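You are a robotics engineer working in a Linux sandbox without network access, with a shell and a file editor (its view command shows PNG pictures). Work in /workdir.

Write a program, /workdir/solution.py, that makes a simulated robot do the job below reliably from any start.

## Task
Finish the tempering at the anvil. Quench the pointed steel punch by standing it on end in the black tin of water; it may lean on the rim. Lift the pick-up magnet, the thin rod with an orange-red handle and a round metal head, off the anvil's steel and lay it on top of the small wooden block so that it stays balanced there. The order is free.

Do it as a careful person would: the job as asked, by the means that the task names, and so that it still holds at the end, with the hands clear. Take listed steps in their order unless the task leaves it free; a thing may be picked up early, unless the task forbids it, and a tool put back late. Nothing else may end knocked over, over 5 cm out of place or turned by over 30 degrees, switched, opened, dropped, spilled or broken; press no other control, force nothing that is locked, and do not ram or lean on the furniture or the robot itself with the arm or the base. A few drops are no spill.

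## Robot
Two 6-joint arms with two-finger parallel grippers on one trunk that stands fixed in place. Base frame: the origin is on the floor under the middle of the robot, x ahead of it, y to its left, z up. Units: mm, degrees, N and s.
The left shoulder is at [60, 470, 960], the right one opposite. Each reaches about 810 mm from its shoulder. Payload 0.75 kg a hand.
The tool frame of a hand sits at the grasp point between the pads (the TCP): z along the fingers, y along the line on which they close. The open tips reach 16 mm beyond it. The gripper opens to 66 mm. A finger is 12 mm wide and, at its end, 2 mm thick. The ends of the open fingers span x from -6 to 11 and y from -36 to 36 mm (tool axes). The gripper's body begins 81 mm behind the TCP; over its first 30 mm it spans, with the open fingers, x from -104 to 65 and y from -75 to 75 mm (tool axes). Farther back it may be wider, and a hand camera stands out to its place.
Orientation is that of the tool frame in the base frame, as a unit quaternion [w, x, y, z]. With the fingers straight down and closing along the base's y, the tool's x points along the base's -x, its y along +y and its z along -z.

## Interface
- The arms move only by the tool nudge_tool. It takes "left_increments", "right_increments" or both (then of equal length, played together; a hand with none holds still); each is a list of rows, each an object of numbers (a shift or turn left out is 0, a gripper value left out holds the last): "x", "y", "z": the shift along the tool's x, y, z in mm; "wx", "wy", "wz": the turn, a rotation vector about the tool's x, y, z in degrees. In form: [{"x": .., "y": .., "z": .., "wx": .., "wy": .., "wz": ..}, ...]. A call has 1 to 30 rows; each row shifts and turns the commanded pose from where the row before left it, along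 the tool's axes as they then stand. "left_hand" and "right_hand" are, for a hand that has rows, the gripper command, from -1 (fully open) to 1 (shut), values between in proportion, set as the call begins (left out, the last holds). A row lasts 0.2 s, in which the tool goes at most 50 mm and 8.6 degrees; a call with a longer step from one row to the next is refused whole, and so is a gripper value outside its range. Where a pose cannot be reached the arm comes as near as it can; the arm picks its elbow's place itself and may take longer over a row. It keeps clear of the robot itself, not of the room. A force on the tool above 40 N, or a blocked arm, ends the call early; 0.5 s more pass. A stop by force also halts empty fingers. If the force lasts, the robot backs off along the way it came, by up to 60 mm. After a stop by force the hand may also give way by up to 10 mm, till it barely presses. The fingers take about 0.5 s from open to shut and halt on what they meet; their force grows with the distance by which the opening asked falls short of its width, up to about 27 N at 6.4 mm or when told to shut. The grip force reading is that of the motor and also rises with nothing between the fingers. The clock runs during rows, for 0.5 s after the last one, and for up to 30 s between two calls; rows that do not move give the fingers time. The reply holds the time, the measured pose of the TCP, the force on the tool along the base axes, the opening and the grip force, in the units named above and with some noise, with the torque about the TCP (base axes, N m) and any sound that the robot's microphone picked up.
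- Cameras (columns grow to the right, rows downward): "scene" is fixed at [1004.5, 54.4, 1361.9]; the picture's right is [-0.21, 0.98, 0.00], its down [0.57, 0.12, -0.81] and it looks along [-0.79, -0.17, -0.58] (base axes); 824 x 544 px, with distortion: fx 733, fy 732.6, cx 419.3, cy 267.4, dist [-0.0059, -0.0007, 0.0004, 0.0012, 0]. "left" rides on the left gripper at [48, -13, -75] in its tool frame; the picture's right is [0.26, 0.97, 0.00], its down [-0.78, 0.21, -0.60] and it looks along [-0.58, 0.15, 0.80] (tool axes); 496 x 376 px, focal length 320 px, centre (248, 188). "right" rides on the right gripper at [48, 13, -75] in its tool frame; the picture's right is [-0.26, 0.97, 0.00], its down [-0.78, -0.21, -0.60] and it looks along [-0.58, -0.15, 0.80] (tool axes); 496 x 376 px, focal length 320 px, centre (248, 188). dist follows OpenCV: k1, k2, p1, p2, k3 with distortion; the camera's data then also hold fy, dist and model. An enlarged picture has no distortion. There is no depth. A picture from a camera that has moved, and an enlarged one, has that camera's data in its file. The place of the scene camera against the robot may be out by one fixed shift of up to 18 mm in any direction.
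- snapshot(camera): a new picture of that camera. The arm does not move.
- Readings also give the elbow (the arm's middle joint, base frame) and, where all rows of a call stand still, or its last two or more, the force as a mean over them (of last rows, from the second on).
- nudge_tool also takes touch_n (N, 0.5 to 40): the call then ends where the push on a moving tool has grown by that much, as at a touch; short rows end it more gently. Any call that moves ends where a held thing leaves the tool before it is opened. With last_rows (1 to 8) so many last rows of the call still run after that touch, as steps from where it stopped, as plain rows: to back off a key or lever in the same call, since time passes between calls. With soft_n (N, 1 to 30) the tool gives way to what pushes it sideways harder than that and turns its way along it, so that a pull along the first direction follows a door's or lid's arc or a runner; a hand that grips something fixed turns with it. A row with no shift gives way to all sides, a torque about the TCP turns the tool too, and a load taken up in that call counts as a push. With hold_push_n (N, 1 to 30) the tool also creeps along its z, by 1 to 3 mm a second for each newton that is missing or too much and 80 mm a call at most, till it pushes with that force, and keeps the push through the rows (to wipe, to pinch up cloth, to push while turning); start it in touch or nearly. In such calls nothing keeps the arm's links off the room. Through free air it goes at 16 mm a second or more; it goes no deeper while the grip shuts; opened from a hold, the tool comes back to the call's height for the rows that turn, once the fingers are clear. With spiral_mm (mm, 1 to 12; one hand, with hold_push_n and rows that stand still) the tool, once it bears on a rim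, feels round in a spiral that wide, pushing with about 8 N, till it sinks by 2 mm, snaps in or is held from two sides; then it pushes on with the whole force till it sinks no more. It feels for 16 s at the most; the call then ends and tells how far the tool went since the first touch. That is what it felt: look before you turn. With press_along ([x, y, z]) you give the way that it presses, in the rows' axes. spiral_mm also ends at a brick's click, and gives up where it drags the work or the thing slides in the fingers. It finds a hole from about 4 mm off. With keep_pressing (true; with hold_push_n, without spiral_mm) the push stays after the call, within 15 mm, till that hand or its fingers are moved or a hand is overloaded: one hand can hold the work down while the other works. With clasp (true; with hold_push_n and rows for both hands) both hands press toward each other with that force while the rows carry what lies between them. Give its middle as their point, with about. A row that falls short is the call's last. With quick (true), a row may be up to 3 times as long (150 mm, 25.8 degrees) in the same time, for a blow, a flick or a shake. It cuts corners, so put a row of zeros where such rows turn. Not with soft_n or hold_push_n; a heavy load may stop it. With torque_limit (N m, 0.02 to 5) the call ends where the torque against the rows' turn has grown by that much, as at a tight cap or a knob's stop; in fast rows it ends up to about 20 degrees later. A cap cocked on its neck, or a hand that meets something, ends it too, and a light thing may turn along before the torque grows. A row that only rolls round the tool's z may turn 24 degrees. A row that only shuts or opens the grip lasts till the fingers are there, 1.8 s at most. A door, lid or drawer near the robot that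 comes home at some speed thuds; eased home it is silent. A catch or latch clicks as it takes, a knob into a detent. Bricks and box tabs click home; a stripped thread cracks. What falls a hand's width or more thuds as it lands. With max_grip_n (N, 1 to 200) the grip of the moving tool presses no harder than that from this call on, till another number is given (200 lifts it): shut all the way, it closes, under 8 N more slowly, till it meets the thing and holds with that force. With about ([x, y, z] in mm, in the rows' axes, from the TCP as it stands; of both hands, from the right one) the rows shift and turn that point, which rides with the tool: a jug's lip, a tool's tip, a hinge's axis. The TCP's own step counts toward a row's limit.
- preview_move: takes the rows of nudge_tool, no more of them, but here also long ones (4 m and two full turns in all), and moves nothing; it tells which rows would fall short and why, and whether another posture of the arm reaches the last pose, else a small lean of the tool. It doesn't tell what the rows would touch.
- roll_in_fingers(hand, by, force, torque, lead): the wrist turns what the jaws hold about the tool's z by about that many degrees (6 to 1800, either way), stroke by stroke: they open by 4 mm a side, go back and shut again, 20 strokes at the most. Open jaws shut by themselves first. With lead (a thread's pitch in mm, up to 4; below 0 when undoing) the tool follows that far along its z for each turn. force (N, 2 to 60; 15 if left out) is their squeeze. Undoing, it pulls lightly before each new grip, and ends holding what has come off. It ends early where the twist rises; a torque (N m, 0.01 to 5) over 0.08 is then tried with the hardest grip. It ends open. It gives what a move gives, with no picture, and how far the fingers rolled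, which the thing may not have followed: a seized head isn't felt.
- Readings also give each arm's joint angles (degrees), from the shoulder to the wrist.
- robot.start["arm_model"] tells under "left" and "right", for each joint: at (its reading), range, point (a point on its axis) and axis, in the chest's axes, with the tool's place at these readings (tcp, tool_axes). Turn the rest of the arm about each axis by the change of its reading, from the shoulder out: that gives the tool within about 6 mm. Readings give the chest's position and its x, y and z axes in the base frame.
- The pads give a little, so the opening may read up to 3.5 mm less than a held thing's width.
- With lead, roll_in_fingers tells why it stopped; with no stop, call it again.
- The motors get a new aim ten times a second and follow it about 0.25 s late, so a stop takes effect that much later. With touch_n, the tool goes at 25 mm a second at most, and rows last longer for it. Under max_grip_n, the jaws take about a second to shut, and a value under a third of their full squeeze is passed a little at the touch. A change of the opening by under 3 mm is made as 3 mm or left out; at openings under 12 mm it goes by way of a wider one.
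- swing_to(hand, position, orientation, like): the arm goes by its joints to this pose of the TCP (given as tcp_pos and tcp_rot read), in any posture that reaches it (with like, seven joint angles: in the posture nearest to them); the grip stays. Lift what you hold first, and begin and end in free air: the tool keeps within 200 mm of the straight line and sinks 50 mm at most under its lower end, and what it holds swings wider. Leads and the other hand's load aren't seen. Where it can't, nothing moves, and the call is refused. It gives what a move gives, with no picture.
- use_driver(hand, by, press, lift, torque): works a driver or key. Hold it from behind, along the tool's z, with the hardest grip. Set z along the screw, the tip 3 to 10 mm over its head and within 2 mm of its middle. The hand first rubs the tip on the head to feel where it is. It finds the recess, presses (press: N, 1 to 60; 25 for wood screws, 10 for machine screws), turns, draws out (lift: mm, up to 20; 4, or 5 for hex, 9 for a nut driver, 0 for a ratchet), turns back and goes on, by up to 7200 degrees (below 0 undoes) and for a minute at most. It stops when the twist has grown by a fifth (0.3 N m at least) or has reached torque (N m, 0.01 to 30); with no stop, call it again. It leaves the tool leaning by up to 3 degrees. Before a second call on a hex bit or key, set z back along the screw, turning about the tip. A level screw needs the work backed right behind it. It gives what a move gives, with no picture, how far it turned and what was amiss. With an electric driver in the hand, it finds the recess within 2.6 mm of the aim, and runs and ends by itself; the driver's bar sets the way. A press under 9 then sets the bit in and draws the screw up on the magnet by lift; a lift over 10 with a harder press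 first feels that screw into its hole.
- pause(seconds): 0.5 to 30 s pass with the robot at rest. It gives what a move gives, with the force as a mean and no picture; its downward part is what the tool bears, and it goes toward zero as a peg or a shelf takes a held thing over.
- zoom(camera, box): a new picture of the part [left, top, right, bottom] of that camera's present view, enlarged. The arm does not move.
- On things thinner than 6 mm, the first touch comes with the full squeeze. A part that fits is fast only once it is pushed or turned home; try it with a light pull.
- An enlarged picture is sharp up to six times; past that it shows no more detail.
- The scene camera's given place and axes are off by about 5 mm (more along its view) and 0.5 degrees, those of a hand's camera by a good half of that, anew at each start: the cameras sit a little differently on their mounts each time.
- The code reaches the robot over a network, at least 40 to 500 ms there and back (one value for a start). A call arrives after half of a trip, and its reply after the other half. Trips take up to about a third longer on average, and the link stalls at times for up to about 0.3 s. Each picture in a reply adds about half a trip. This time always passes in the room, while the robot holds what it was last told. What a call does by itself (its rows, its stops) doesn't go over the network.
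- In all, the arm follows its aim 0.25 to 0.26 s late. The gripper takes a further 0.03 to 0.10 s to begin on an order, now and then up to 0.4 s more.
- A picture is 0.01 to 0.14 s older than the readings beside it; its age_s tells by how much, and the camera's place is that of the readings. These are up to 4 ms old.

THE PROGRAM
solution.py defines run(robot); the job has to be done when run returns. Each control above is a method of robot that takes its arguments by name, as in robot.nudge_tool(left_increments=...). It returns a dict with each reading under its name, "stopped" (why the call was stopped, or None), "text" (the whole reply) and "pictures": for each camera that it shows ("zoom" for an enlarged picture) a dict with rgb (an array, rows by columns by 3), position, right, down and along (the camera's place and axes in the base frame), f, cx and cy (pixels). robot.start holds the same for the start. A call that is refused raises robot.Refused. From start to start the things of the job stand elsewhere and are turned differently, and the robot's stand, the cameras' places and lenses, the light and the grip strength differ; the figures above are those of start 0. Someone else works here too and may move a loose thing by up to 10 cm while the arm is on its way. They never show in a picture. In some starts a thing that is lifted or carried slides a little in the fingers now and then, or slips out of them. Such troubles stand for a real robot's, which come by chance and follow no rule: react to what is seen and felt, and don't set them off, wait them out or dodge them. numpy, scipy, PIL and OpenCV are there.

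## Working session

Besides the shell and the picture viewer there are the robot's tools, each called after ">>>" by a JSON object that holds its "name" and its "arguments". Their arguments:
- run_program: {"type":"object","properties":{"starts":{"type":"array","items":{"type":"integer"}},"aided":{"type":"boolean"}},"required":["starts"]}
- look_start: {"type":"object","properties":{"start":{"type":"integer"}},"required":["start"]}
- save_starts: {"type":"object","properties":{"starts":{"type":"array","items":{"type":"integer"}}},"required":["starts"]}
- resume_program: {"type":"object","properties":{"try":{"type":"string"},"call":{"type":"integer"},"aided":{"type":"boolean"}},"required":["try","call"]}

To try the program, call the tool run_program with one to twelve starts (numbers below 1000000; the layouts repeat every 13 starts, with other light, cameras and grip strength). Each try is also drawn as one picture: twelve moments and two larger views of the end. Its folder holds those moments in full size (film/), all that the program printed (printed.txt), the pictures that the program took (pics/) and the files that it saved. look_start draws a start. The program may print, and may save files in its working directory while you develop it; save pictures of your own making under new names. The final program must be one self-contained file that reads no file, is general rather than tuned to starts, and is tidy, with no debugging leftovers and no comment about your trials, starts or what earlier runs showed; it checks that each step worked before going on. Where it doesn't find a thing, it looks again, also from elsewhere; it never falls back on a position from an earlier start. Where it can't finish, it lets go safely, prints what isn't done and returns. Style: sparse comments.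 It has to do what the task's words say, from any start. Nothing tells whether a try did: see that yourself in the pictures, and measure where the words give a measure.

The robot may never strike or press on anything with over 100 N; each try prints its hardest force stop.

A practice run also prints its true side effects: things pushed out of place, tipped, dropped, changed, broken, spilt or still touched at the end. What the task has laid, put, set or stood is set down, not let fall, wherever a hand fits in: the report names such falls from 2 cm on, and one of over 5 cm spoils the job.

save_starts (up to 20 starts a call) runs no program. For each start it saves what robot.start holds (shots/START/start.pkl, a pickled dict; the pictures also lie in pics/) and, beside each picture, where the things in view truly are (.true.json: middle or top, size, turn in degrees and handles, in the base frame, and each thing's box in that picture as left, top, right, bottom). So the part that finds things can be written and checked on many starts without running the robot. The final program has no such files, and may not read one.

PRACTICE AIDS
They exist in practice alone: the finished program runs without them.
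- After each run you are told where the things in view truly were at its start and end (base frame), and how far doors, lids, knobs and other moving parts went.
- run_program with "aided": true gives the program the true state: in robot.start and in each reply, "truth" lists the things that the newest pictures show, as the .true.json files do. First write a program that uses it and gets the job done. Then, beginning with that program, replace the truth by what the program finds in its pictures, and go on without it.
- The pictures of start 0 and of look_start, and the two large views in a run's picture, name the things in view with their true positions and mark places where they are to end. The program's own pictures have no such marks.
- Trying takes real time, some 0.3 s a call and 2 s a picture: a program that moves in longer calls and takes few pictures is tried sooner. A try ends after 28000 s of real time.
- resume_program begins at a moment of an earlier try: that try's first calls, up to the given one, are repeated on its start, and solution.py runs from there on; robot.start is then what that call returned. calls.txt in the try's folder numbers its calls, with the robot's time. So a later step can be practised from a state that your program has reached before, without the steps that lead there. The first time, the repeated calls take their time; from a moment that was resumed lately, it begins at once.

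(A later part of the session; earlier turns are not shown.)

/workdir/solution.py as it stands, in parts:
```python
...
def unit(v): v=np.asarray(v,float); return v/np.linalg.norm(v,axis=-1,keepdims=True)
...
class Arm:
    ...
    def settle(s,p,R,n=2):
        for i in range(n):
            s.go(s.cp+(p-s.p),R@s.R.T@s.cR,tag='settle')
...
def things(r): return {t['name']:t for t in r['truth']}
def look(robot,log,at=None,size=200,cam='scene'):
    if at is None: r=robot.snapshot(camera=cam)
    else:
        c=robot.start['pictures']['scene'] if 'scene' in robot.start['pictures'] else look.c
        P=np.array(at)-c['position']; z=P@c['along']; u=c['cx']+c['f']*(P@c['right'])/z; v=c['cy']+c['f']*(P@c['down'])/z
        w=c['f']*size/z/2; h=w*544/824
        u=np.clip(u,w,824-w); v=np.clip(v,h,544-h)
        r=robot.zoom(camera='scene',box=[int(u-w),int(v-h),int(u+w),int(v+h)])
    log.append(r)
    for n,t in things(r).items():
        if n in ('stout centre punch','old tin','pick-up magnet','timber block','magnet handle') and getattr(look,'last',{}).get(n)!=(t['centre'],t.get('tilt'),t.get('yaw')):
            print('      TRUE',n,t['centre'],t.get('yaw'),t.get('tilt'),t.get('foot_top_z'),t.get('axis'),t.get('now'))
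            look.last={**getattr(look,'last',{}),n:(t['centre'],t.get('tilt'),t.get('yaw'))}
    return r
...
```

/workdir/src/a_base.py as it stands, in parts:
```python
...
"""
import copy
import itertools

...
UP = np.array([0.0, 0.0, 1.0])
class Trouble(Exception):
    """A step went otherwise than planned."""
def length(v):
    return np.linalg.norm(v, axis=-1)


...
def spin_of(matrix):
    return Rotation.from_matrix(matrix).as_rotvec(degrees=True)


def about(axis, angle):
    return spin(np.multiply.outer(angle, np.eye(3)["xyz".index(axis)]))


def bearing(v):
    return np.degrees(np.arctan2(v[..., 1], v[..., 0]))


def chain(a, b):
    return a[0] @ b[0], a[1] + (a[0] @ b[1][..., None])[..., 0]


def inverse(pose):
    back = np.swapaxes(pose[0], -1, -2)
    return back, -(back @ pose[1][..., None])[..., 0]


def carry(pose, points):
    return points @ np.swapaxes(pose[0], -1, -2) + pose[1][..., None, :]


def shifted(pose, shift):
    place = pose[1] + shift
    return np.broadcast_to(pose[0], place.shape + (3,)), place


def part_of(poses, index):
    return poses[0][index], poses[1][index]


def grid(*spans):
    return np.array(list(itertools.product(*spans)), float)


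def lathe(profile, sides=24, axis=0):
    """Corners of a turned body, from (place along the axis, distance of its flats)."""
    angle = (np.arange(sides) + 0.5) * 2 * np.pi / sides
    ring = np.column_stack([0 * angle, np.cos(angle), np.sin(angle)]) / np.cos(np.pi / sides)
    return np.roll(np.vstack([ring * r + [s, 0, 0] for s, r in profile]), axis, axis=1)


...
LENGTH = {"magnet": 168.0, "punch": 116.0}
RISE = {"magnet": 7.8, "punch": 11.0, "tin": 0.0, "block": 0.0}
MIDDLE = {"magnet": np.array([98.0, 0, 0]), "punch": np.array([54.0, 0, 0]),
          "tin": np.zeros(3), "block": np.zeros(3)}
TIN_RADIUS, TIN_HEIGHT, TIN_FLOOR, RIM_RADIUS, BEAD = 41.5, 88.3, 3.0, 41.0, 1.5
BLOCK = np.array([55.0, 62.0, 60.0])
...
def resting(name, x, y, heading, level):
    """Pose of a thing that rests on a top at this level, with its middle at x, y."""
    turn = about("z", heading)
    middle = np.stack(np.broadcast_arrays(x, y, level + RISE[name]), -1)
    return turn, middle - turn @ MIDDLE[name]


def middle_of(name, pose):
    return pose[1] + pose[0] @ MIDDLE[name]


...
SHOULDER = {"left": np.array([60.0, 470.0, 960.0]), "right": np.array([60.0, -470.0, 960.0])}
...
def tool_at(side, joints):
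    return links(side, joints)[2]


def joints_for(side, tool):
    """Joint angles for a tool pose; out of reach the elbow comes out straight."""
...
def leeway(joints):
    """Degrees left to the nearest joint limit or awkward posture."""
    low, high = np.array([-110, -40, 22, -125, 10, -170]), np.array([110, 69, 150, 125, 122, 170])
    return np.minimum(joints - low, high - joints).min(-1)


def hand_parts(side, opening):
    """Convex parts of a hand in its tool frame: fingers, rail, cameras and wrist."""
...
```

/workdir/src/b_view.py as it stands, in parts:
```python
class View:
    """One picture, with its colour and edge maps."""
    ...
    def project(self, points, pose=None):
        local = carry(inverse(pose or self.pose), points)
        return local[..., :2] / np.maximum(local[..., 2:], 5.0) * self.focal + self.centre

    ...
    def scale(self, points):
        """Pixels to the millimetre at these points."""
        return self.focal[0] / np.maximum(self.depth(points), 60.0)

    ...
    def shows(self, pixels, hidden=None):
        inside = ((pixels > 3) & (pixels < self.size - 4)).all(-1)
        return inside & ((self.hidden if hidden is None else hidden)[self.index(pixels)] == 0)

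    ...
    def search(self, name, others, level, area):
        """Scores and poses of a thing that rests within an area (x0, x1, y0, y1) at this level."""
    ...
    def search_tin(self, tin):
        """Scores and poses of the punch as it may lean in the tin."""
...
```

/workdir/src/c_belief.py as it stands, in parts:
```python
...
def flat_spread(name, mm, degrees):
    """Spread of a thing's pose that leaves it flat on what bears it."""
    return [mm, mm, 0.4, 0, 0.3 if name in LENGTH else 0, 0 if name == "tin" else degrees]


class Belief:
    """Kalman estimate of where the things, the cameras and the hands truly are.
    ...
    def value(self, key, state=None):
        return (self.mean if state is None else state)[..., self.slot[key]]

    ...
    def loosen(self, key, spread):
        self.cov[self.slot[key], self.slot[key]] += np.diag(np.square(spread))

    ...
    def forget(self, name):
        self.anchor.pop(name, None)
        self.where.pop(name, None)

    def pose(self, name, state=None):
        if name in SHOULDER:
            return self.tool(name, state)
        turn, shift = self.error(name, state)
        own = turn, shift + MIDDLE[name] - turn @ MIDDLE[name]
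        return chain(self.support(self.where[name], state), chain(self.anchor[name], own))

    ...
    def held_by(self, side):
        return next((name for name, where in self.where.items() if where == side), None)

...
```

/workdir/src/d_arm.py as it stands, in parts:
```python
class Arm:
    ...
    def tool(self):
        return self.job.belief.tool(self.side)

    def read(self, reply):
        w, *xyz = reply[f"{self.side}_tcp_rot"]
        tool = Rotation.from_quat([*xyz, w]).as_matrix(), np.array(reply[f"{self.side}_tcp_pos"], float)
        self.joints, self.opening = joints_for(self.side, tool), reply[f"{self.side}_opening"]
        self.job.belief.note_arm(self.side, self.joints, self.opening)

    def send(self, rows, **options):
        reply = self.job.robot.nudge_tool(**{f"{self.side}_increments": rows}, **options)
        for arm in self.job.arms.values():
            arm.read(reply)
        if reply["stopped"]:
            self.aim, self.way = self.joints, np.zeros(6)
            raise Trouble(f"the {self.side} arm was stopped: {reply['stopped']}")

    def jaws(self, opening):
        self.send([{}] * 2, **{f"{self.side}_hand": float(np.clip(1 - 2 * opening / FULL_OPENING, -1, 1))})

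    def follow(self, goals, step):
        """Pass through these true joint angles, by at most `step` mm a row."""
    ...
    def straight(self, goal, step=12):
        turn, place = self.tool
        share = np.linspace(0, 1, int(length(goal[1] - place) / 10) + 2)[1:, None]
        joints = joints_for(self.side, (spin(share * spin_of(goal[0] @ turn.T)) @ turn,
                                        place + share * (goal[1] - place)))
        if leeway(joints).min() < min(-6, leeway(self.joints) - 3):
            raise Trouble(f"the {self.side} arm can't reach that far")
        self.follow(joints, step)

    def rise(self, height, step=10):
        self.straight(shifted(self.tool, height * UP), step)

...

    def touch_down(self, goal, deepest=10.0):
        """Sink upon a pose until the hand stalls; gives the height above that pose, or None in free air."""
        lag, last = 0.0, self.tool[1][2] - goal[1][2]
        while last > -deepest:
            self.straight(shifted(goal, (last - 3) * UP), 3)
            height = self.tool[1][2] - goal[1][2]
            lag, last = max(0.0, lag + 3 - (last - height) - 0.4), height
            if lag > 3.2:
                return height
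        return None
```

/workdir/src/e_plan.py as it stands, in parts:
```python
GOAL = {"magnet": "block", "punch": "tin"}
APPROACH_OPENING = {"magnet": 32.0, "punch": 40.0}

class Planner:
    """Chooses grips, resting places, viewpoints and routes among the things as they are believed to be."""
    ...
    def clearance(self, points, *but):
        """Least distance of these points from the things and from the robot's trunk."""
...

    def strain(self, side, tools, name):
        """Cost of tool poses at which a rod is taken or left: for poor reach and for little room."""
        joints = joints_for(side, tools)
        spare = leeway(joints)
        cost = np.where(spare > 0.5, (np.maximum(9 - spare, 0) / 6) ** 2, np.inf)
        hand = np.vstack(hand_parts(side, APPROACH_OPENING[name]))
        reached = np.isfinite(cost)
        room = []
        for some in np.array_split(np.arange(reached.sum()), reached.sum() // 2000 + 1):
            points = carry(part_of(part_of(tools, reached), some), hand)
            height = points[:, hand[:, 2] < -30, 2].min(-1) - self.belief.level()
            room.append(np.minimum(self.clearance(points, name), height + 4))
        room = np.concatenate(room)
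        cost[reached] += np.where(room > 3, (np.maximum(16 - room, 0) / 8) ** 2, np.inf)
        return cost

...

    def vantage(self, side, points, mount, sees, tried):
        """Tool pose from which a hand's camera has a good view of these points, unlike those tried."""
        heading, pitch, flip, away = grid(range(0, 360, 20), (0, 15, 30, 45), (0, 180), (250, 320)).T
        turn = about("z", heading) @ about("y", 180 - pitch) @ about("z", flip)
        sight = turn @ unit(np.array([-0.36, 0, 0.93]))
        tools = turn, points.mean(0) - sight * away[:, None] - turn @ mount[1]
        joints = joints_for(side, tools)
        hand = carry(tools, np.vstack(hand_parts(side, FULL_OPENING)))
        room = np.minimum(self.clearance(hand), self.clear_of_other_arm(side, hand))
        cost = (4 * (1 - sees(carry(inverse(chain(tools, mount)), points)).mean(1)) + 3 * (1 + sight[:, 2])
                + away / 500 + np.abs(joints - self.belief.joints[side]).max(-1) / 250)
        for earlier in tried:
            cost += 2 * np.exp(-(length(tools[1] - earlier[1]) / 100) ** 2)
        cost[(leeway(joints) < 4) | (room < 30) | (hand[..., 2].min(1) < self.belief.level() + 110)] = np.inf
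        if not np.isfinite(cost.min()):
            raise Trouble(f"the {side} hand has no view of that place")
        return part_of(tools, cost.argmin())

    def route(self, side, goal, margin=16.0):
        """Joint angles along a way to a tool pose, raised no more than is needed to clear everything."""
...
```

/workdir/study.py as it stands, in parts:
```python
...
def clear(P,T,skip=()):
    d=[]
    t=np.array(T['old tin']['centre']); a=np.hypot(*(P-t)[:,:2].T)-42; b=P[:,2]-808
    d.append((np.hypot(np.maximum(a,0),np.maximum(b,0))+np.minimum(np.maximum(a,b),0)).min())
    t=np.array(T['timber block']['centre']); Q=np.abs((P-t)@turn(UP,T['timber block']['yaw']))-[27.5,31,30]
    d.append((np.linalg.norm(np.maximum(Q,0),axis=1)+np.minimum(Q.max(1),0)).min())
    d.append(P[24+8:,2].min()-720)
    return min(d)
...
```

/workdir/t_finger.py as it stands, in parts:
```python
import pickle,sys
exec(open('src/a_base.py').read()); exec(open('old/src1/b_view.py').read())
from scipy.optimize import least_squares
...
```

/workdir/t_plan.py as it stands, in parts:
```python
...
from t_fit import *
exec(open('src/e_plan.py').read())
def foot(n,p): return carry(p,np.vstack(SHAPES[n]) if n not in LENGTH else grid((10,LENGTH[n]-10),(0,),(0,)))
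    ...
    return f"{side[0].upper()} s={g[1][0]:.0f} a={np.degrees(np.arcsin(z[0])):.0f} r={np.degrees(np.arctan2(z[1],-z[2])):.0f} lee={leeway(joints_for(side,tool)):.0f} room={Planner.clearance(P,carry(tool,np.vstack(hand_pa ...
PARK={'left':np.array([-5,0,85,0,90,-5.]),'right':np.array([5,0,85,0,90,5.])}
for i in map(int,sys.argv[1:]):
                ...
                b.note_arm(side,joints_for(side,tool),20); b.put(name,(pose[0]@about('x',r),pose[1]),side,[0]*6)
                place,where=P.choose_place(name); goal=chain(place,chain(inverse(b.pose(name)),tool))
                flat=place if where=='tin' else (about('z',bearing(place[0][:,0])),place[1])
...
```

```bash
cd /workdir; python3 - <<'EOF'
s=open('src/a_base.py').read()
s=s.replace("[-110, -40, 22, -125, 10, -170]","[-110, -40, 29, -125, 10, -170]")
open('src/a_base.py','w').write(s)
s=open('src/d_arm.py').read()
s=s[:s.index("    def touch_down")]+'''    def sink(self, goal, until):
        """Sink upon a pose, down to this height above it; tells whether the hand stalled on something."""
        lag, height = 0.0, self.tool[1][2] - goal[1][2]
        while height > until + 1:
            step = 3 if lag > 1.5 else np.clip(min(height / 2 - 3, height - until), 3, 12)
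            self.straight(shifted(goal, (height - step) * UP), step / 2 + 1)
            gain = height - (self.tool[1][2] - goal[1][2])
            lag, height = max(0.0, lag + 0.85 * step - gain), height - gain
            if lag > 3.2 and gain < 0.4 * step:
                return True
        return False
'''
s=s.replace("if leeway(joints).min() < min(-6, leeway(self.joints) - 3):","if leeway(joints).min() < min(-8, leeway(self.joints) - 3):")
open('src/d_arm.py','w').write(s)
s=open('src/e_plan.py').read()
a=s.index("    def strain("); b=s.index("    def vantage(")
s=s[:a]+'''    def strain(self, side, tools, name, where, opening):
        """Cost of tool poses at which a rod is taken or left: for poor reach and for little room."""
        spare = leeway(joints_for(side, tools) - self.belief.value(side))
        cost = np.where(spare > 0, (np.maximum(7 - spare, 0) / 4) ** 2, np.inf)
        hand = np.vstack(hand_parts(side, opening))
        level = self.belief.level() + BLOCK[2] * (where == "block")
        reached = np.isfinite(cost)
        tools, room = part_of(tools, reached), []
        for some in np.array_split(np.arange(reached.sum()), reached.sum() // 2000 + 1):
            points = carry(part_of(tools, some), hand)
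            room.append(np.minimum(self.clearance(points, name, "block" if where == "block" else name),
                                   points[:, hand[:, 2] < -30, 2].min(-1) - level + 4))
        room = np.concatenate(room)
        cost[reached] += np.where(room > 2, (np.maximum(16 - room, 0) / 6) ** 2, np.inf)
        return cost

    def table(self, side, name, places, grips, taking=False):
        """Cost of each place (rows) with each grip (columns)."""
        tools = chain(part_of(places.poses, np.s_[:, None]), inverse(grips))
        opening = (TAKING if taking else LEAVING)[name]
        return self.strain(side, tools, name, places.where, opening) + places.costs[:, None]

    @staticmethod
    def grips(name):
        """Poses of a rod in the tool frame, with their costs."""
        spots = {"magnet": (40, 55, 70, 85, 100, 113), "punch": (25, 31, 40, 54, 66)}[name]
        along, pitch, flip = grid(spots, range(-42, 49, 6), (0, 180)).T
        turn = about("y", 180 - pitch) @ about("z", flip)
        lowest = (grid((-4.5, 4.5), (0,), (16,)) @ np.swapaxes(turn, 1, 2))[..., 2].min(1)
        depth = (1.0 - lowest - RISE[name]) / np.cos(np.radians(pitch))
        place = np.outer(along, [1, 0, 0]) - 2.5 * turn[..., 0] - depth[:, None] * turn[..., 2]
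        cost = ((along - MIDDLE[name][0]) / {"magnet": 50, "punch": 35}[name]) ** 2 + (pitch / 70) ** 2
        return inverse((turn, place)), cost

    @staticmethod
    def rolled(places, rolls):
        """Every place of a lying rod with every roll of the hand about it."""
        index, roll = grid(range(len(places.costs)), rolls).T
        turn, place = part_of(places.poses, index.astype(int))
        costs = places.costs[index.astype(int)] + (roll / 20) ** 2
        return Places(places.where, (turn @ about("x", roll), place), costs)

    def goals(self, name):
        """Places in which a rod may be left for good."""
        if name == "punch":
            heading, lean, off = grid(range(0, 360, 10), (5, 11, 17), (-7, 0, 7)).T
            turn = about("z", heading) @ about("y", 90 - lean)
            tip = self.belief.pose("tin")[1] + off[:, None] * about("z", heading)[..., 0] + TIN_FLOOR * UP
            costs = ((off + 4) / 20) ** 2 + ((lean - 9) / 20) ** 2
            return Places("tin", (turn, tip - LENGTH[name] * turn[..., 0]), costs)
        x, y, level = self.belief.pose("block")[1] + BLOCK[2] * UP
        heading = np.arange(0, 360, 10.0)
        poses = resting(name, x + 0 * heading, y, heading, level)
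        rod = carry(poses, grid(np.linspace(0, LENGTH[name], 12), (0,), (0,)))
        room = self.clearance(rod - BLOCK[2] * UP, name, "block")
        costs = np.where(self.clearance(rod, name, "block") > 20, (np.maximum(120 - room, 0) / 80) ** 2, np.inf)
        return self.rolled(Places("block", poses, costs), (-16, -8, 0, 8, 16))

    def stopovers(self, name):
        """Places well within the anvil's known top at which a rod may wait for a better grip."""
        corners = self.known_top[:, 0]
        spots = grid(*[np.arange(low, high, 5) for low, high in zip(corners.min(0), corners.max(0))])
        inset = np.array([cv2.pointPolygonTest(self.known_top, tuple(spot), True) for spot in spots])
        bands = spots[:, np.ptp(corners, axis=0).argmax()] // 25
        best = np.array([np.argmax(inset - 1e4 * (bands != band)) for band in np.unique(bands)])
        index, heading = grid(best, range(0, 360, 15)).T
        index = index.astype(int)
        poses = resting(name, *spots[index].T, heading, self.belief.level())
        rod = carry(poses, grid(np.linspace(0, LENGTH[name], 10), (0,), (0,)))
        room = np.minimum(self.clearance(rod, name) - RISE[name], 1.5 * inset[index])
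        return Places("anvil", poses, np.where(room > 12, (np.maximum(35 - room, 0) / 20) ** 2, np.inf))

    def useful_stopovers(self, name):
        """The stopovers from which the goal is best reached, with the cost of going on."""
        stops = self.stopovers(name)
        stops = Places("anvil", part_of(stops.poses, np.isfinite(stops.costs)), stops.costs[np.isfinite(stops.costs)])
        grips, costs = self.grips(name)
        onward = np.full(len(stops.costs), np.inf)
        for side in SHOULDER:
            final = costs + self.table(side, name, self.goals(name), grips).min(0)
            good = np.argsort(final)[:10 if name == "punch" else 40]
            takes = self.table(side, name, self.rolled(stops, (-12, 0, 12)), part_of(grips, good), True)
            onward = np.minimum(onward, (takes + final[good]).reshape(len(onward), 3 * len(good)).min(1))
        good = np.argsort(onward)[:50]
        return self.rolled(Places("anvil", part_of(stops.poses, good), onward[good] + 1.0), (-16, -8, 0, 8, 16))

    def choose_grip(self, name):
        """The hand that is to take a rod, and its tool pose."""
        grips, costs = self.grips(name)
        here = Places(self.belief.where[name], part_of(self.belief.pose(name), None), np.zeros(1))
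        takes, options = self.rolled(here, range(-30, 31, 5)), []
        for destinations in (self.goals, self.useful_stopovers):
            places = destinations(name)
            for side in SHOULDER:
                cost = self.table(side, name, takes, grips, True) + costs
                good = np.argsort(cost.min(0))[:120]
                cost = cost[:, good] + self.table(side, name, places, part_of(grips, good)).min(0, initial=np.inf)
                roll, grip = np.unravel_index(cost.argmin(), cost.shape)
                options.append((cost.min(), side, roll, good[grip]))
            if min(options)[0] < 2:
                break
        cost, side, roll, grip = min(options)
        if not np.isfinite(cost):
            raise Trouble(f"no hand can take the {name} where it lies")
        return side, chain(part_of(takes.poses, roll), inverse(part_of(grips, grip)))

    def choose_place(self, name, anywhere=False):
        """What is to bear a held rod, and in which pose."""
        side = self.belief.where[name]
        grip = chain(inverse(self.belief.tool(side)), self.belief.pose(name))
        options = [(np.inf,)]
        for destinations in (self.stopovers,) if anywhere else (self.goals, self.useful_stopovers):
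            places = destinations(name)
            joints = joints_for(side, chain(places.poses, inverse(grip)))
            cost = self.table(side, name, places, part_of(grip, None))[:, 0]
            cost += np.abs(joints - self.belief.joints[side]).max(-1) / 400
            if np.isfinite(cost).any():
                options.append((cost.min(), places.where, part_of(places.poses, cost.argmin())))
            if min(options)[0] < 3:
                break
        if len(options) == 1:
            raise Trouble(f"there is no place within reach for the {name}")
        return min(options)[1:]

'''+s[b:]
s=s.replace('APPROACH_OPENING = {"magnet": 32.0, "punch": 40.0}','TAKING = {"magnet": 32.0, "punch": 40.0}\nLEAVING = {"magnet": 28.0, "punch": 33.0}\nPlaces = collections.namedtuple("Places", "where poses costs")')
open('src/e_plan.py','w').write(s)
s=open('src/a_base.py').read().replace("import copy\n","import collections\nimport copy\n"); open('src/a_base.py','w').write(s)
s=open('t_plan.py').read().replace('APPROACH_OPENING','LEAVING').replace("place,where=P.choose_place","where,place=P.choose_place").replace("[-5,0,85,0,90,-5.]","[-10,-15,100,0,90,0.]").replace("[5,0,85,0,90,5.]","[10,-15,100,0,90,0.]"); open('t_plan.py','w').write(s)
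EOF
time python3 t_plan.py 0 1 2 3 4 5 6 7 8 9 10 11 12
```

```text
0 magnet pick R s=94 a=18 r=-5 lee=7 room=18 -> block [ 514. -268.  788.] h=100 R s=94 a=18 r=-0 lee=30 room=1 dq=33 lee=7 top=822
0 punch pick R s=19 a=36 r=-0 lee=19 room=25 -> tin [481. 132. 785.] h=-130 R s=19 a=36 r=0 lee=5 room=9 dq=79 lee=7 top=930
   1.9s
1 magnet pick R s=94 a=18 r=-5 lee=6 room=18 -> block [ 505. -264.  788.] h=100 R s=94 a=18 r=-0 lee=31 room=1 dq=36 lee=6 top=822
1 punch pick R s=19 a=42 r=-5 lee=19 room=15 -> tin [444. 123. 785.] h=-120 R s=19 a=42 r=-0 lee=11 room=12 dq=80 lee=15 top=929
   0.8s
2 magnet pick R s=94 a=18 r=-5 lee=7 room=24 -> block [ 494. -261.  788.] h=90 R s=94 a=18 r=-0 lee=34 room=1 dq=41 lee=7 top=822
2 punch pick R s=57 a=-6 r=-0 lee=8 room=58 -> anvil [ 480. -101.  731.] h=-45 R s=57 a=-6 r=0 lee=10 room=34 dq=46 lee=8 top=762
2 punch pick L s=19 a=42 r=-0 lee=7 room=55 -> tin [458. 129. 785.] h=50 L s=19 a=42 r=0 lee=18 room=12 dq=73 lee=7 top=930
   3.1s
3 magnet pick R s=95 a=12 r=-10 lee=6 room=16 -> block [ 506. -184.  788.] h=-170 R s=95 a=12 r=-0 lee=13 room=1 dq=95 lee=6 top=825
3 punch pick R s=51 a=6 r=0 lee=7 room=25 -> anvil [526. -52. 731.] h=-30 R s=51 a=6 r=16 lee=8 room=17 dq=235 lee=7 top=779
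3 punch pick L s=19 a=42 r=-0 lee=7 room=17 -> tin [537.  89. 785.] h=70 L s=19 a=42 r=0 lee=7 room=12 dq=87 lee=4 top=927
   1.9s
4 magnet pick R s=49 a=18 r=-10 lee=6 room=10 -> block [ 532. -168.  788.] h=50 R s=49 a=18 r=-0 lee=20 room=5 dq=44 lee=6 top=825
4 punch pick R s=55 a=12 r=-5 lee=7 room=28 -> anvil [520. -29. 731.] h=-15 R s=55 a=12 r=16 lee=6 room=30 dq=132 lee=7 top=764
4 punch pick L s=19 a=42 r=0 lee=7 room=55 -> tin [504. 148. 785.] h=50 L s=19 a=42 r=0 lee=9 room=12 dq=93 lee=-2 top=929
   2.7s
5 magnet pick R s=65 a=12 r=-15 lee=6 room=11 -> block [ 482. -110.  788.] h=60 R s=65 a=12 r=-0 lee=16 room=1 dq=33 lee=6 top=826
5 punch pick R s=53 a=24 r=0 lee=7 room=24 -> anvil [482.   5. 731.] h=0 R s=53 a=24 r=8 lee=7 room=18 dq=120 lee=7 top=768
5 punch pick L s=19 a=42 r=0 lee=10 room=49 -> tin [473. 174. 785.] h=30 L s=19 a=42 r=0 lee=8 room=12 dq=91 lee=4 top=926
   2.8s
6 magnet pick R s=65 a=12 r=-15 lee=6 room=16 -> block [ 485. -120.  788.] h=60 R s=65 a=12 r=-0 lee=18 room=1 dq=34 lee=6 top=826
6 punch pick R s=53 a=24 r=0 lee=7 room=29 -> anvil [478.  -2. 731.] h=0 R s=53 a=24 r=8 lee=9 room=25 dq=121 lee=7 top=768
6 punch pick L s=19 a=42 r=0 lee=9 room=51 -> tin [470. 157. 785.] h=30 L s=19 a=42 r=0 lee=7 room=12 dq=92 lee=-1 top=928
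   2.8s
7 magnet pick R s=65 a=12 r=-25 lee=2 room=9 -> block [ 513. -110.  788.] h=150 R s=65 a=12 r=-8 lee=8 room=1 dq=71 lee=2 top=829
7 punch pick L s=42 a=0 r=-15 lee=5 room=27 -> anvil [508.  64. 731.] h=0 L s=42 a=0 r=-8 lee=5 room=14 dq=117 lee=5 top=763
7 punch pick L s=19 a=42 r=0 lee=16 room=50 -> tin [496. 202. 785.] h=40 L s=19 a=42 r=0 lee=11 room=12 dq=101 lee=9 top=925
   3.0s
8 magnet pick L s=89 a=-36 r=5 lee=6 room=13 -> block [462. -82. 788.] h=160 L s=89 a=-36 r=8 lee=6 room=-1 dq=121 lee=6 top=827
8 punch pick L s=42 a=0 r=-10 lee=6 room=22 -> anvil [460.  23. 731.] h=0 L s=42 a=0 r=-8 lee=7 room=16 dq=101 lee=6 top=762
8 punch pick L s=19 a=42 r=0 lee=14 room=17 -> tin [447. 163. 785.] h=20 L s=19 a=42 r=0 lee=8 room=12 dq=93 lee=3 top=925
   3.0s
9 magnet pick R s=67 a=30 r=-10 lee=6 room=17 -> block [ 528. -246.  788.] h=50 R s=67 a=30 r=-0 lee=13 room=1 dq=55 lee=6 top=825
9 punch pick L s=24 a=30 r=10 lee=5 room=16 -> tin [543. 141. 784.] h=-140 L s=24 a=30 r=0 lee=10 room=7 dq=77 lee=5 top=930
   1.4s
10 magnet pick R s=82 a=30 r=-10 lee=6 room=17 -> block [ 534. -172.  788.] h=80 R s=82 a=30 r=-0 lee=27 room=1 dq=29 lee=6 top=825
10 punch pick R s=49 a=24 r=0 lee=7 room=48 -> anvil [500. -28. 731.] h=-15 R s=49 a=24 r=8 lee=7 room=54 dq=224 lee=7 top=798
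10 punch pick L s=19 a=42 r=0 lee=9 room=83 -> tin [477. 181. 785.] h=30 L s=19 a=42 r=0 lee=8 room=12 dq=91 lee=0 top=928
   2.8s
11 magnet pick R s=95 a=12 r=-0 lee=9 room=21 -> block [ 492. -300.  788.] h=70 R s=95 a=12 r=0 lee=34 room=1 dq=44 lee=9 top=823
11 punch TROUBLE there is no free way for the right hand 11 punch pick R s=22 a=48 r=0 lee=20 room=34 -> tin [499.  62. 784.] h=-140 R s=22 a=48 r=0 lee=6 room=12
   0.8s
12 magnet pick R s=69 a=18 r=-15 lee=8 room=15 -> block [ 533. -125.  788.] h=60 R s=69 a=18 r=-0 lee=27 room=1 dq=26 lee=8 top=826
12 punch pick R s=49 a=24 r=0 lee=7 room=35 -> anvil [488.   8. 731.] h=0 R s=49 a=24 r=8 lee=6 room=51 dq=240 lee=7 top=800
12 punch pick L s=19 a=42 r=0 lee=10 room=57 -> tin [445. 174. 785.] h=20 L s=19 a=42 r=0 lee=10 room=12 dq=88 lee=0 top=925
   3.1s
real	0m30.429s
user	0m25.847s
sys	0m4.753s
```

```bash
cd /workdir; python3 - <<'EOF'
s=open('src/e_plan.py').read()
a=s.index("    def strain("); b=s.index("    @staticmethod\n    def grips")
s=s[:a]+'''    def table(self, side, name, places, grips, taking=False, coming_from=None):
        """Cost of each place (rows) with each grip (columns): for poor reach, little room and long turns."""
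        tools = chain(part_of(places.poses, np.s_[:, None]), inverse(grips))
        joints, above = (joints_for(side, shifted(tools, height * UP)) - self.belief.value(side)
                         for height in (0, HOVER[places.where]))
        spare = np.minimum(leeway(joints), leeway(above) + 2)
        cost = np.where(spare > 0, (np.maximum(7 - spare, 0) / 4) ** 2, np.inf) + places.costs[:, None]
        if coming_from is not None:
            cost += (np.abs(joints - coming_from).max(-1) / 200) ** 2
        hand = np.vstack(hand_parts(side, (TAKING if taking else LEAVING)[name]))
        on_block = places.where == "block"
        reached = np.isfinite(cost)
        tools, room = part_of(tools, reached), []
        for some in np.array_split(np.arange(reached.sum()), reached.sum() // 2000 + 1):
            points = carry(part_of(tools, some), hand)
            height = points[:, hand[:, 2] < -30, 2].min(-1) - self.belief.level() - on_block * BLOCK[2]
            room.append(np.minimum(self.clearance(points, name, "block" if on_block else name), height + 4))
        room = np.concatenate(room)
        cost[reached] += np.where(room > 2, (np.maximum(16 - room, 0) / 6) ** 2, np.inf)
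        return cost

'''+s[b:]
s=s.replace('''                cost = cost[:, good] + self.table(side, name, places, part_of(grips, good)).min(0, initial=np.inf)
                roll, grip = np.unravel_index(cost.argmin(), cost.shape)
                options.append((cost.min(), side, roll, good[grip]))
            if min(options)[0] < 2:
                break
        cost, side, roll, grip = min(options)
        if not np.isfinite(cost):
            raise Trouble(f"no hand can take the {name} where it lies")
        return side, chain(part_of(takes.poses, roll), inverse(part_of(grips, grip)))
''','''                tools = chain(part_of(takes.poses, cost.argmin(0)[good]), inverse(part_of(grips, good)))
                rest = self.table(side, name, places, part_of(grips, good), coming_from=joints_for(side, tools))
                cost = cost.min(0)[good] + rest.min(0, initial=np.inf)
                if np.isfinite(cost).any():
                    options.append((cost.min(), side, part_of(tools, cost.argmin())))
            if min(options, key=lambda option: option[0])[0] < 2:
                break
        if len(options) == 1:
            raise Trouble(f"no hand can take the {name} where it lies")
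        return min(options, key=lambda option: option[0])[1:]
''').replace("takes, options = self.rolled(here, range(-30, 31, 5)), []","takes, options = self.rolled(here, range(-30, 31, 5)), [(np.inf,)]")
s=s.replace('''            joints = joints_for(side, chain(places.poses, inverse(grip)))
            cost = self.table(side, name, places, part_of(grip, None))[:, 0]
            cost += np.abs(joints - self.belief.joints[side]).max(-1) / 400
''','''            cost = self.table(side, name, places, part_of(grip, None), coming_from=self.belief.joints[side])[:, 0]
''')
s=s.replace('TAKING = ','HOVER = {"anvil": 40.0, "block": 30.0, "tin": 108.0}\nTAKING = ')
open('src/e_plan.py','w').write(s)
EOF
cat > src/f_job.py <<'EOF'


PARKED = {"left": np.array([-10.0, -15, 100, 0, 90, 0]), "right": np.array([10.0, -15, 100, 0, 90, 0])}
WITHIN_REACH = (330, 700, -430, 350)
WIDTH = {"magnet": (9.0, 19.0), "punch": (14.0, 26.0)}
FITS = {"magnet": 0.42, "block": 0.45, "tin": 0.42, "punch": 0.45}
ZOOM_SCALE = 2.0


def key_points(name, pose):
    if name in LENGTH:
        return carry(pose, grid(np.linspace(0, LENGTH[name], 6), (0,), (0,)))
    return carry(pose, lathe([(0, 35), (TIN_HEIGHT if name == "tin" else BLOCK[2], 35)], 4, 2))


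class Job:
    def __init__(self, robot):
        self.robot, self.belief = robot, Belief()
        self.arms = {side: Arm(self, side) for side in SHOULDER}
        self.first = {camera: View(camera, picture) for camera, picture in robot.start["pictures"].items()}
        self.mount = {side: chain(inverse(self.arms[side].tool), self.first[side].given) for side in SHOULDER}
        self.seen_by = {name: set() for name in SHAPES}
        self.footprints = []

    @property
    def planner(self):
        return Planner(self.belief, self.footprints)

    # Looking

    def picture(self, camera, at):
        if camera != "scene" or at is None:
            return View(camera, self.robot.snapshot(camera=camera)["pictures"][camera])
        scene = self.first["scene"]
        half = scene.size / 2 * min(1.0, scene.scale(at) / ZOOM_SCALE)
        centre = np.clip(scene.project(at[None], self.belief.camera(scene))[0], half, scene.size - half)
        box = [int(v) for v in (*(centre - half), *(centre + half))]
        return View(camera, self.robot.zoom(camera=camera, box=box)["pictures"]["zoom"])

    def candidates(self, view, name, area):
        """The likeliest distinct poses of a thing in a picture, each with what bears it."""
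        belief, others = self.belief, self.belief.poses(name)
        found = [(*hit, "anvil") for hit in view.search(name, others, belief.level(), area)]
        if name == "magnet" and "block" in others:
            x, y, level = others.pop("block")[1] + BLOCK[2] * UP
            found += [(*hit, "block") for hit in view.search(name, others, level, (x - 70, x + 70, y - 70, y + 70))]
        if name == "punch" and "tin" in others and name in self.handled:
            found += [(*hit, "tin") for hit in view.search_tin(others["tin"])]
        chosen = []
        for score, pose, where in sorted(found, key=lambda hit: -hit[0]):
            if score > 0.3 and len(chosen) < 4 and not any(
                    w == where and length(middle_of(name, p) - middle_of(name, pose)) < 25
                    and (name not in LENGTH or p[0][:, 0] @ pose[0][:, 0] > 0.7) for p, w in chosen):
                chosen.append((pose, where))
        return chosen

    def find(self, view, name, to_beat, area):
        """Search a picture for a thing, and adopt its new place if that fits better than the old one."""
        self.belief.settle(view)
        best = None
        for pose, where in self.candidates(view, name, area):
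            trial = copy.deepcopy(self.belief)
            trial.put(name, pose, where, [2, 8, 8, 0, 6, 6] if where == "tin" else flat_spread(name, 50, 10))
            trial, fit = trial.fitted(view, [name], align=False)
            if fit.get(name, 0) > to_beat:
                best, to_beat = trial, fit[name]
        if best:
            self.belief, self.seen_by[name] = best, set()
        return bool(best)

    def take_in(self, view, *doubted):
        """Draw the estimate to a picture; gives the things that it bears out."""
        belief = self.belief
        for name, where in belief.where.items():
            belief.loosen(name, [3, 0.3, 1.5, 0, 2.5, 0.5] if where in SHOULDER else flat_spread(name, 0.7, 0.5))
        belief.settle(view)
        self.belief, fits = belief.fitted(view, list(belief.where))
        good = [name for name in fits if fits[name] > FITS[name]]
        if len(good) < len(fits):
            self.belief, fits = belief.fitted(view, good)[0], fits
        for name in SHAPES:
            if belief.where.get(name) in SHOULDER:
                continue
            if name in good and name in doubted:
                x, y, _ = middle_of(name, self.belief.pose(name))
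                self.find(view, name, fits[name] + 0.05, (x - 70, x + 70, y - 70, y + 70))
            elif name not in good and (name in fits or name in doubted or name not in belief.where):
                if self.find(view, name, FITS[name] + 0.05, WITHIN_REACH):
                    good.append(name)
                elif fits.get(name, 1) < 0.7 * FITS[name]:
                    self.seen_by[name].clear()
        for name in good:
            self.seen_by[name].add(view.camera)
            if len(self.seen_by[name]) > 1 and self.belief.where[name] == "anvil":
                self.footprints.append(key_points(name, self.belief.pose(name))[slice(1, -1) if name in LENGTH else slice(4)])
        return good

    def places_of(self, names):
        """Points at which to look for these things: their own, or else all round what is known."""
        poses = self.belief.poses()
        if not poses:
            return grid(np.linspace(*WITHIN_REACH[:2], 5)[1:-1], np.linspace(*WITHIN_REACH[2:], 7)[1:-1], (ANVIL_HEIGHT,))
        names = names if all(name in poses for name in names) else poses
        return np.vstack([key_points(name, poses[name]) for name in names])

    def look(self, camera, *names):
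        """One picture of these things from where that camera is."""
        points = self.places_of(names)
        whole = np.ptp(points, axis=0).max() > 520 or any(name not in self.belief.where for name in names)
        return self.take_in(self.picture(camera, None if whole else (points.min(0) + points.max(0)) / 2), *names)

    def look_round(self, side, names, tried):
        """Take a hand to where it sees these things well, and look."""
        first = self.first[side]
        tool = self.planner.vantage(side, self.places_of(names), self.mount[side],
                                    lambda local: first.shows(first.project(local, (np.eye(3), np.zeros(3)))), tried)
        tried.append(tool)
        self.arms[side].follow(self.planner.route(side, tool, 40), 35)
        if self.arms[side].opening < FULL_OPENING - 3:
            self.arms[side].jaws(FULL_OPENING)
        return self.look(side, *names)

    def locate(self, names, side):
        """Look, from ever new places, until this hand's camera or else two others have seen these things."""
        other = next(s for s in SHOULDER if s != side)
        tried = []
        for camera in (side, "scene", other, side, "scene", other, side):
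            missing = [name for name in names if len(self.seen_by[name]) < 2]
            if not missing:
                return
            if camera == "scene":
                self.look(camera, *missing)
            elif not self.belief.held_by(camera):
                try:
                    self.park(side if camera == other else other)
                    self.look_round(camera, missing, tried)
                except Trouble as trouble:
                    print(trouble)
        missing = [name for name in names if not self.seen_by[name]]
        if missing:
            raise Trouble(f"the {' and the '.join(missing)} can't be found")

    def check(self, side, name, planned):
        """Make sure that a thing is where it was planned on and that nothing has come into the way."""
        held = self.belief.held_by(side)
        good = self.look(side, name)
        good += self.look("scene", *filter(None, (name, held)))
        for thing, pose in planned.items():
            now = self.belief.pose(thing)
            moved = length(key_points(thing, (pose[0], now[1]) if thing == "tin" else now) - key_points(thing, pose))
            if thing != held and moved.max() > (12 if thing == name else 20):
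                raise Trouble(f"the {thing} has moved")
        return name in good

    # Handling

    def park(self, side):
        if not self.belief.held_by(side) and np.abs(self.arms[side].joints - PARKED[side]).max() > 12:
            self.arms[side].follow(self.planner.route(side, tool_at(side, PARKED[side]), 40), 35)

    def take(self, name):
        side, goal = self.planner.choose_grip(name)
        if side not in self.seen_by[name]:
            self.park(next(s for s in SHOULDER if s != side))
            self.look_round(side, [name], [])
            side, goal = self.planner.choose_grip(name)
        arm, planned = self.arms[side], self.belief.poses()
        self.park(next(s for s in SHOULDER if s != side))
        grasp = chain(inverse(planned[name]), goal)
        arm.follow(self.planner.route(side, shifted(goal, 85 * UP), 25), 30)
        arm.jaws(TAKING[name] + 12)
        seen = self.check(side, name, planned)
        self.descend(arm, chain(self.belief.pose(name), grasp), 32)
        if not (self.check(side, name, planned) or seen):
            self.seen_by[name].clear()
            raise Trouble(f"the {name} isn't under the hand")
        arm.jaws(TAKING[name])
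        goal = chain(self.belief.pose(name), grasp)
        self.descend(arm, goal, 22)
        arm.sink(goal, -6)
        tips = carry(arm.tool, np.vstack(hand_parts(side, arm.opening)[:2]))[:, 2].min()
        if tips > planned[name][1][2] - RISE[name] + 7:
            raise Trouble(f"the fingers met something above the {name}")
        arm.jaws(0)
        if not WIDTH[name][0] < arm.opening < WIDTH[name][1]:
            self.seen_by[name].clear()
            arm.jaws(TAKING[name])
            raise Trouble(f"the fingers missed the {name}")
        # The pads square the rod to themselves and centre it.
        turn, place = chain(inverse(arm.tool), self.belief.pose(name))
        along = unit(turn[:, 0] * [1, 0, 1])
        across = np.sign(turn[1, 1]) * np.array([0.0, 1.0, 0.0])
        pose = chain(arm.tool, (np.column_stack([along, across, np.cross(along, across)]), place * [1, 0, 1]))
        self.belief.put(name, pose, side, [2, 0.4, 1.5, 0, 2, 0.7])
        self.handled.add(name)
        arm.rise(HOVER["anvil"] - 10, 6)

    def descend(self, arm, goal, height):
        """Come down to this height over a pose, through what should be free air."""
        arm.settle(shifted(goal, (arm.tool[1][2] - goal[1][2]) * UP), 3)
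        if arm.sink(goal, height):
            raise Trouble(f"the {arm.side} hand met something on its way down")

    def still_held(self, name):
        side = self.belief.where[name]
        if self.arms[side].opening < WIDTH[name][0]:
            raise Trouble(f"the {name} slipped out of the fingers")

    def leave(self, name, anywhere=False):
        side = self.belief.where[name]
        arm, planned = self.arms[side], self.belief.poses()
        self.still_held(name)
        where, pose = self.planner.choose_place(name, anywhere)
        base = (np.eye(3), planned[where][1]) if where in planned else None

        def goal():
            shift = self.belief.pose(where)[1] - base[1] if base else 0
            return chain(shifted(pose, shift), chain(inverse(self.belief.pose(name)), arm.tool))

        arm.follow(self.planner.route(side, shifted(goal(), HOVER[where] * UP)), 15)
        self.still_held(name)
        if not self.check(side, where if base else name, planned) and base:
            self.seen_by[where].clear()
            self.locate([where], side)
            self.park(next(s for s in SHOULDER if s != side))
            self.check(side, where, planned)
        arm.settle(shifted(goal(), HOVER[where] * UP), 2)
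        self.descend(arm, goal(), 24)
        touched = arm.sink(goal(), -12)
        self.still_held(name)
        if base:
            self.check(side, where, planned)
        if not touched:
            raise Trouble(f"nothing bears the {name}")
        pose = self.belief.pose(name)
        arm.jaws(LEAVING[name])
        arm.send([{}] * 4)
        if where == "tin":
            self.belief.put(name, pose, where, [2, 8, 8, 0, 6, 6])
        else:
            level = self.belief.level() + BLOCK[2] * (where == "block")
            pose = resting(name, *middle_of(name, pose)[:2], bearing(pose[0][:, 0]), level)
            self.belief.put(name, pose, where, flat_spread(name, 3, 2))
        self.seen_by[name].clear()
        arm.rise(55, 6)
        self.locate([name], side)

    def recover(self):
        """Lift the hands clear, and doubt what one of them has lost."""
        for side, arm in self.arms.items():
            name = self.belief.held_by(side)
            if name and arm.opening < WIDTH[name][0]:
                self.belief.forget(name)
                self.seen_by[name].clear()
            if arm.tool[1][2] < self.belief.level() + 130:
                arm.rise(40, 8)

    def deliver(self, name):
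        side = self.belief.where.get(name)
        if side not in SHOULDER:
            self.locate(list(SHAPES), "right")
            if self.done(name):
                return
            self.take(name)
        self.leave(name)

    def done(self, name):
        return self.belief.where.get(name) == GOAL[name] and bool(self.seen_by[name])

    def work(self):
        self.handled = set()
        for side in SHOULDER:
            self.belief = self.belief.fitted(self.first[side], [side])[0]
            self.belief.settle(self.first[side])
        self.take_in(self.first["scene"])
        self.footprints.append(self.places_of(SHAPES)[:1])
        for side in SHOULDER:
            self.park(side)
        self.look("scene", *SHAPES)
        for name in GOAL:
            for _ in range(7):
                if self.done(name):
                    break
                try:
                    self.deliver(name)
                except Trouble as trouble:
                    print(trouble)
                    self.recover()
        for side in SHOULDER:
            self.park(side)
        for name in GOAL:
            print(f"The {name} is {'' if self.done(name) else 'NOT '}in its place.")


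def run(robot):
    Job(robot).work()
EOF
cat > src/z_dev.py <<'EOF'


# ---- development wrapper ----
import pickle, time, traceback, sys
np.set_printoptions(precision=1, suppress=True, linewidth=200)
DEV = {'log': [], 'truth': {}, 'f': None, 't': 0}
def say(*a): print(f"{DEV['t']:5.0f}", *a, file=DEV['f'], flush=True)
class Spy:
    def __init__(s, robot): s.r = robot; s.start = robot.start; s.Refused = robot.Refused; s.note('start', {}, robot.start)
    def note(s, name, kw, r):
        DEV['log'].append((name, kw, r)); DEV['t'] = r.get('t', DEV['t'])
        for t in r.get('truth') or []: DEV['truth'][t['name']] = t
        if r.get('stopped'): say('STOPPED', r['stopped'])
        if name == 'nudge_tool':
            extra = [l for l in r['text'].split('\n') if l.strip() and not l.startswith(('left_', 'right_', 'chest', 't:', 'left joints', 'right joints'))]
            if extra: say('TEXT', extra)
            for side in SHOULDER:
                f = length(np.array(r[side + '_contact_force'], float))
                if side + '_increments' in kw: DEV['fmax'] = max(DEV.get('fmax', 0), f)
    def __getattr__(s, name):
        def call(**kw):
            r = getattr(s.r, name)(**kw); s.note(name, kw, r); return r
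        return call
def true_middle(name):
    T = DEV['truth']
    try:
        if name == 'magnet': return np.array(T['magnet handle']['centre']) + 37.5 * unit(np.array(T['magnet handle']['axis']))
        if name == 'punch': return np.array(T['stout centre punch']['centre'])
        return np.array(T[{'tin': 'old tin', 'block': 'timber block'}[name]]['centre']) - UP * {'tin': 44, 'block': 30}[name]
    except KeyError: return None
def wrap(cls, meth, after):
    old = getattr(cls, meth)
    def new(s, *a, **k):
        try: r = old(s, *a, **k)
        except Trouble as e:
            if not getattr(e, 'told', 0): say('TROUBLE', e); e.told = 1
            raise
        after(s, r, *a, **k); return r
    setattr(cls, meth, new)
_fitted = Belief.fitted
def fitted(s, view, names, align=True):
    new, fits = _fitted(s, view, names, align)
    view.notes = getattr(view, 'notes', []) + [('' if align else '?' + new.where.get(names[0], '')[:1]) + ' '.join(f'{n[:3]}{v:.2f}'.replace('0.', '.') for n, v in fits.items())]
    return new, fits
Belief.fitted = fitted
def after_take_in(s, good, view, *doubted):
    errs = []
    for n, p in s.belief.poses().items():
        t = true_middle(n); m = p[1] + 58 * p[0][:, 0] if n == 'punch' else middle_of(n, p)
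        errs.append(f"{n[:3]}@{s.belief.where[n][0]}" + ('' if t is None else str((m - t).round().astype(int).tolist()).replace(' ', '')))
    k = sum(len(r['pictures']) > 0 for _, _, r in DEV['log'])
    say(f'look#{k}', view.camera, '|'.join(view.notes), '=>', ' '.join(errs))
    DEV.setdefault('views', []).append((k, view.camera, view.pose, s.belief.poses(), copy.deepcopy(s.belief)))
wrap(Job, 'take_in', after_take_in)
def rel(pose, tool):
    g = chain(inverse(pose), tool); z = g[0][:, 2]
    return f"s={g[1][0]:.0f} a={np.degrees(np.arcsin(z[0])):.0f} r={np.degrees(np.arctan2(z[1], -z[2])):.0f} flip={g[0][0, 0] > 0}"
wrap(Planner, 'choose_grip', lambda s, r, n: say('grip', n, r[0], rel(s.belief.pose(n), r[1]), 'lee %.0f' % leeway(joints_for(r[0], r[1]))))
wrap(Planner, 'choose_place', lambda s, r, n, *a: say('place', n, r[0], middle_of(n, r[1]).round(), 'h=%.0f' % bearing(r[1][0][:, 0])))
wrap(Arm, 'sink', lambda s, r, goal, until: say('sink', until, r, 'at', s.tool[1] - goal[1], 'rot %.1f' % length(spin_of(goal[0] @ s.tool[0].T)), 'Fmax %.0f' % DEV.pop('fmax', 0)))
wrap(Arm, 'jaws', lambda s, r, o: o == 0 and say('shut', s.opening))
for m in ('take', 'leave', 'deliver', 'recover', 'locate'): wrap(Job, m, lambda *a, **k: None)
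_run = run
def run(robot):
    DEV.update(log=[], truth={}, f=open('dev.txt', 'w'), t=0, views=[]); t = time.process_time()
    try: _run(Spy(robot))
    except Exception: say(traceback.format_exc()); print('CRASH', traceback.format_exc()[-300:])
    finally:
        say('calls', len(DEV['log']), 'cpu %.0f' % (time.process_time() - t)); DEV['f'].close()
        pickle.dump(DEV['log'], open('log.pkl', 'wb'))
        pickle.dump([(k, c, p, P, dict(b.__dict__)) for k, c, p, P, b in DEV['views']], open('views.pkl', 'wb'))
EOF
cat > build.sh <<'EOF'
cd /workdir; cat src/[a-f]_*.py > clean.py; if [ "$1" = final ]; then cp clean.py solution.py; else cat clean.py src/z_dev.py > solution.py; fi; python3 -c "import solution" && wc -l solution.py
EOF
sh build.sh;  python3 t_plan.py 0 3 7 10 11
```

```text
1234 solution.py
0 magnet pick R s=94 a=18 r=-5 lee=7 room=18 -> block [ 514. -268.  788.] h=100 R s=94 a=18 r=-0 lee=30 room=1 dq=33 lee=7 top=822
0 punch pick R s=19 a=36 r=-0 lee=19 room=25 -> tin [481. 132. 785.] h=-130 R s=19 a=36 r=0 lee=5 room=9 dq=79 lee=7 top=930
   2.0s
3 magnet pick R s=95 a=12 r=-10 lee=6 room=16 -> block [ 506. -184.  788.] h=180 R s=95 a=12 r=-0 lee=14 room=1 dq=86 lee=6 top=826
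3 punch pick R s=56 a=6 r=-5 lee=9 room=24 -> anvil [526. -52. 731.] h=-30 R s=56 a=6 r=16 lee=7 room=16 dq=122 lee=9 top=767
3 punch pick L s=19 a=42 r=-0 lee=7 room=17 -> tin [537.  89. 785.] h=70 L s=19 a=42 r=0 lee=7 room=12 dq=87 lee=4 top=927
   2.1s
7 magnet pick L s=118 a=-42 r=0 lee=4 room=7 -> block [ 513. -110.  788.] h=130 L s=118 a=-42 r=-0 lee=5 room=1 dq=87 lee=4 top=833
7 punch pick L s=51 a=0 r=-10 lee=5 room=32 -> anvil [508.  64. 731.] h=30 L s=51 a=0 r=-8 lee=5 room=18 dq=80 lee=5 top=762
7 punch pick L s=19 a=36 r=-10 lee=8 room=20 -> tin [496. 202. 784.] h=40 L s=19 a=36 r=-0 lee=11 room=11 dq=82 lee=-1 top=924
   4.6s
10 magnet pick R s=82 a=30 r=-10 lee=6 room=17 -> block [ 534. -172.  788.] h=80 R s=82 a=30 r=-0 lee=27 room=1 dq=29 lee=6 top=825
10 punch pick R s=53 a=24 r=0 lee=7 room=77 -> anvil [496.  -3. 731.] h=0 R s=53 a=24 r=8 lee=7 room=60 dq=118 lee=7 top=768
10 punch pick L s=19 a=42 r=0 lee=7 room=85 -> tin [477. 181. 785.] h=30 L s=19 a=42 r=0 lee=8 room=12 dq=89 lee=0 top=929
   3.4s
11 magnet pick R s=95 a=12 r=-0 lee=9 room=21 -> block [ 492. -300.  788.] h=70 R s=95 a=12 r=0 lee=34 room=1 dq=44 lee=9 top=823
11 punch pick R s=22 a=48 r=0 lee=20 room=34 -> tin [499.  62. 785.] h=-140 R s=22 a=48 r=0 lee=11 room=11 dq=91 lee=7 top=930
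   2.1s
```

>>> {"name": "run_program", "arguments": {"starts": [0], "aided": true}}

```text
start 0: the program ran to its end; ended at 359 s after 181 calls; force stops 4, the hardest at 40 N; side effects: none; picture: runs/009_start0/film.png
truly, at the start (base frame, mm): stout centre punch middle [445.0, -20.0, 731.0], turned 90.0 degrees; old tin middle [478.0, 128.0, 764.0], turned -156.0 degrees; pick-up magnet middle [498.0, -11.0, 728.0], turned 6.0 degrees; timber block middle [514.0, -268.0, 750.0], turned 133.0 degrees; gas forge plug middle [512.0, -505.0, 930.0], turned 90.0 degrees; magnet inner tube middle [502.0, -39.0, 728.0], slid to 74.0 (shut 0.0, open 74.0); magnet handle middle [505.0, -67.0, 728.0], slid to 85.0 (shut 0.0, open 85.0); gas forge cord middle [615.0, -531.0, 820.0]
truly, at the end (base frame, mm): stout centre punch middle [500.0, -39.0, 731.0], turned -18.0 degrees; old tin middle [478.0, 128.0, 764.0], turned -156.0 degrees; pick-up magnet middle [511.0, -246.0, 788.0], turned 10.0 degrees; timber block middle [513.0, -268.0, 750.0], turned 133.0 degrees; gas forge plug middle [512.0, -505.0, 930.0], turned 90.0 degrees; magnet handle middle [520.0, -302.0, 788.0], slid to 85.0 (shut 0.0, open 85.0); magnet inner tube middle [516.0, -274.0, 788.0], slid to 74.0 (shut 0.0, open 74.0); gas forge cord middle [615.0, -531.0, 820.0]
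truly, parts that move: magnet inner tube slides from 0 (shut) to 74 (open) mm: 74 at the start, 74 to 74 on the way, 74 at the end; magnet handle slides from 0 (shut) to 85 (open) mm: 85 at the start, 85 to 85 on the way, 85 at the end
the right hand met something on its way down
the right arm was stopped: stopped in row 4 (right hand): the force on the tool passed its limit at 40 N (the readings are from after the stop); the commanded pose is now the measured one
the right arm was stopped: stopped in row 7 (right hand): the force on the tool passed its limit at 40 N (the readings are from after the stop); the commanded pose is now the measured one
the right arm was stopped: stopped in row 8 (right hand): the force on the tool passed its limit at 40 N (the readings are from after the stop); the commanded pose is now the measured one
the fingers met something above the punch
the left arm was stopped: stopped in row 1 (left hand): the force on the tool passed its limit at 40 N (the readings are from after the stop); the commanded pose is now the measured one
the left hand met something on its way down
The magnet is in its place.
The punch is NOT in its place.
```

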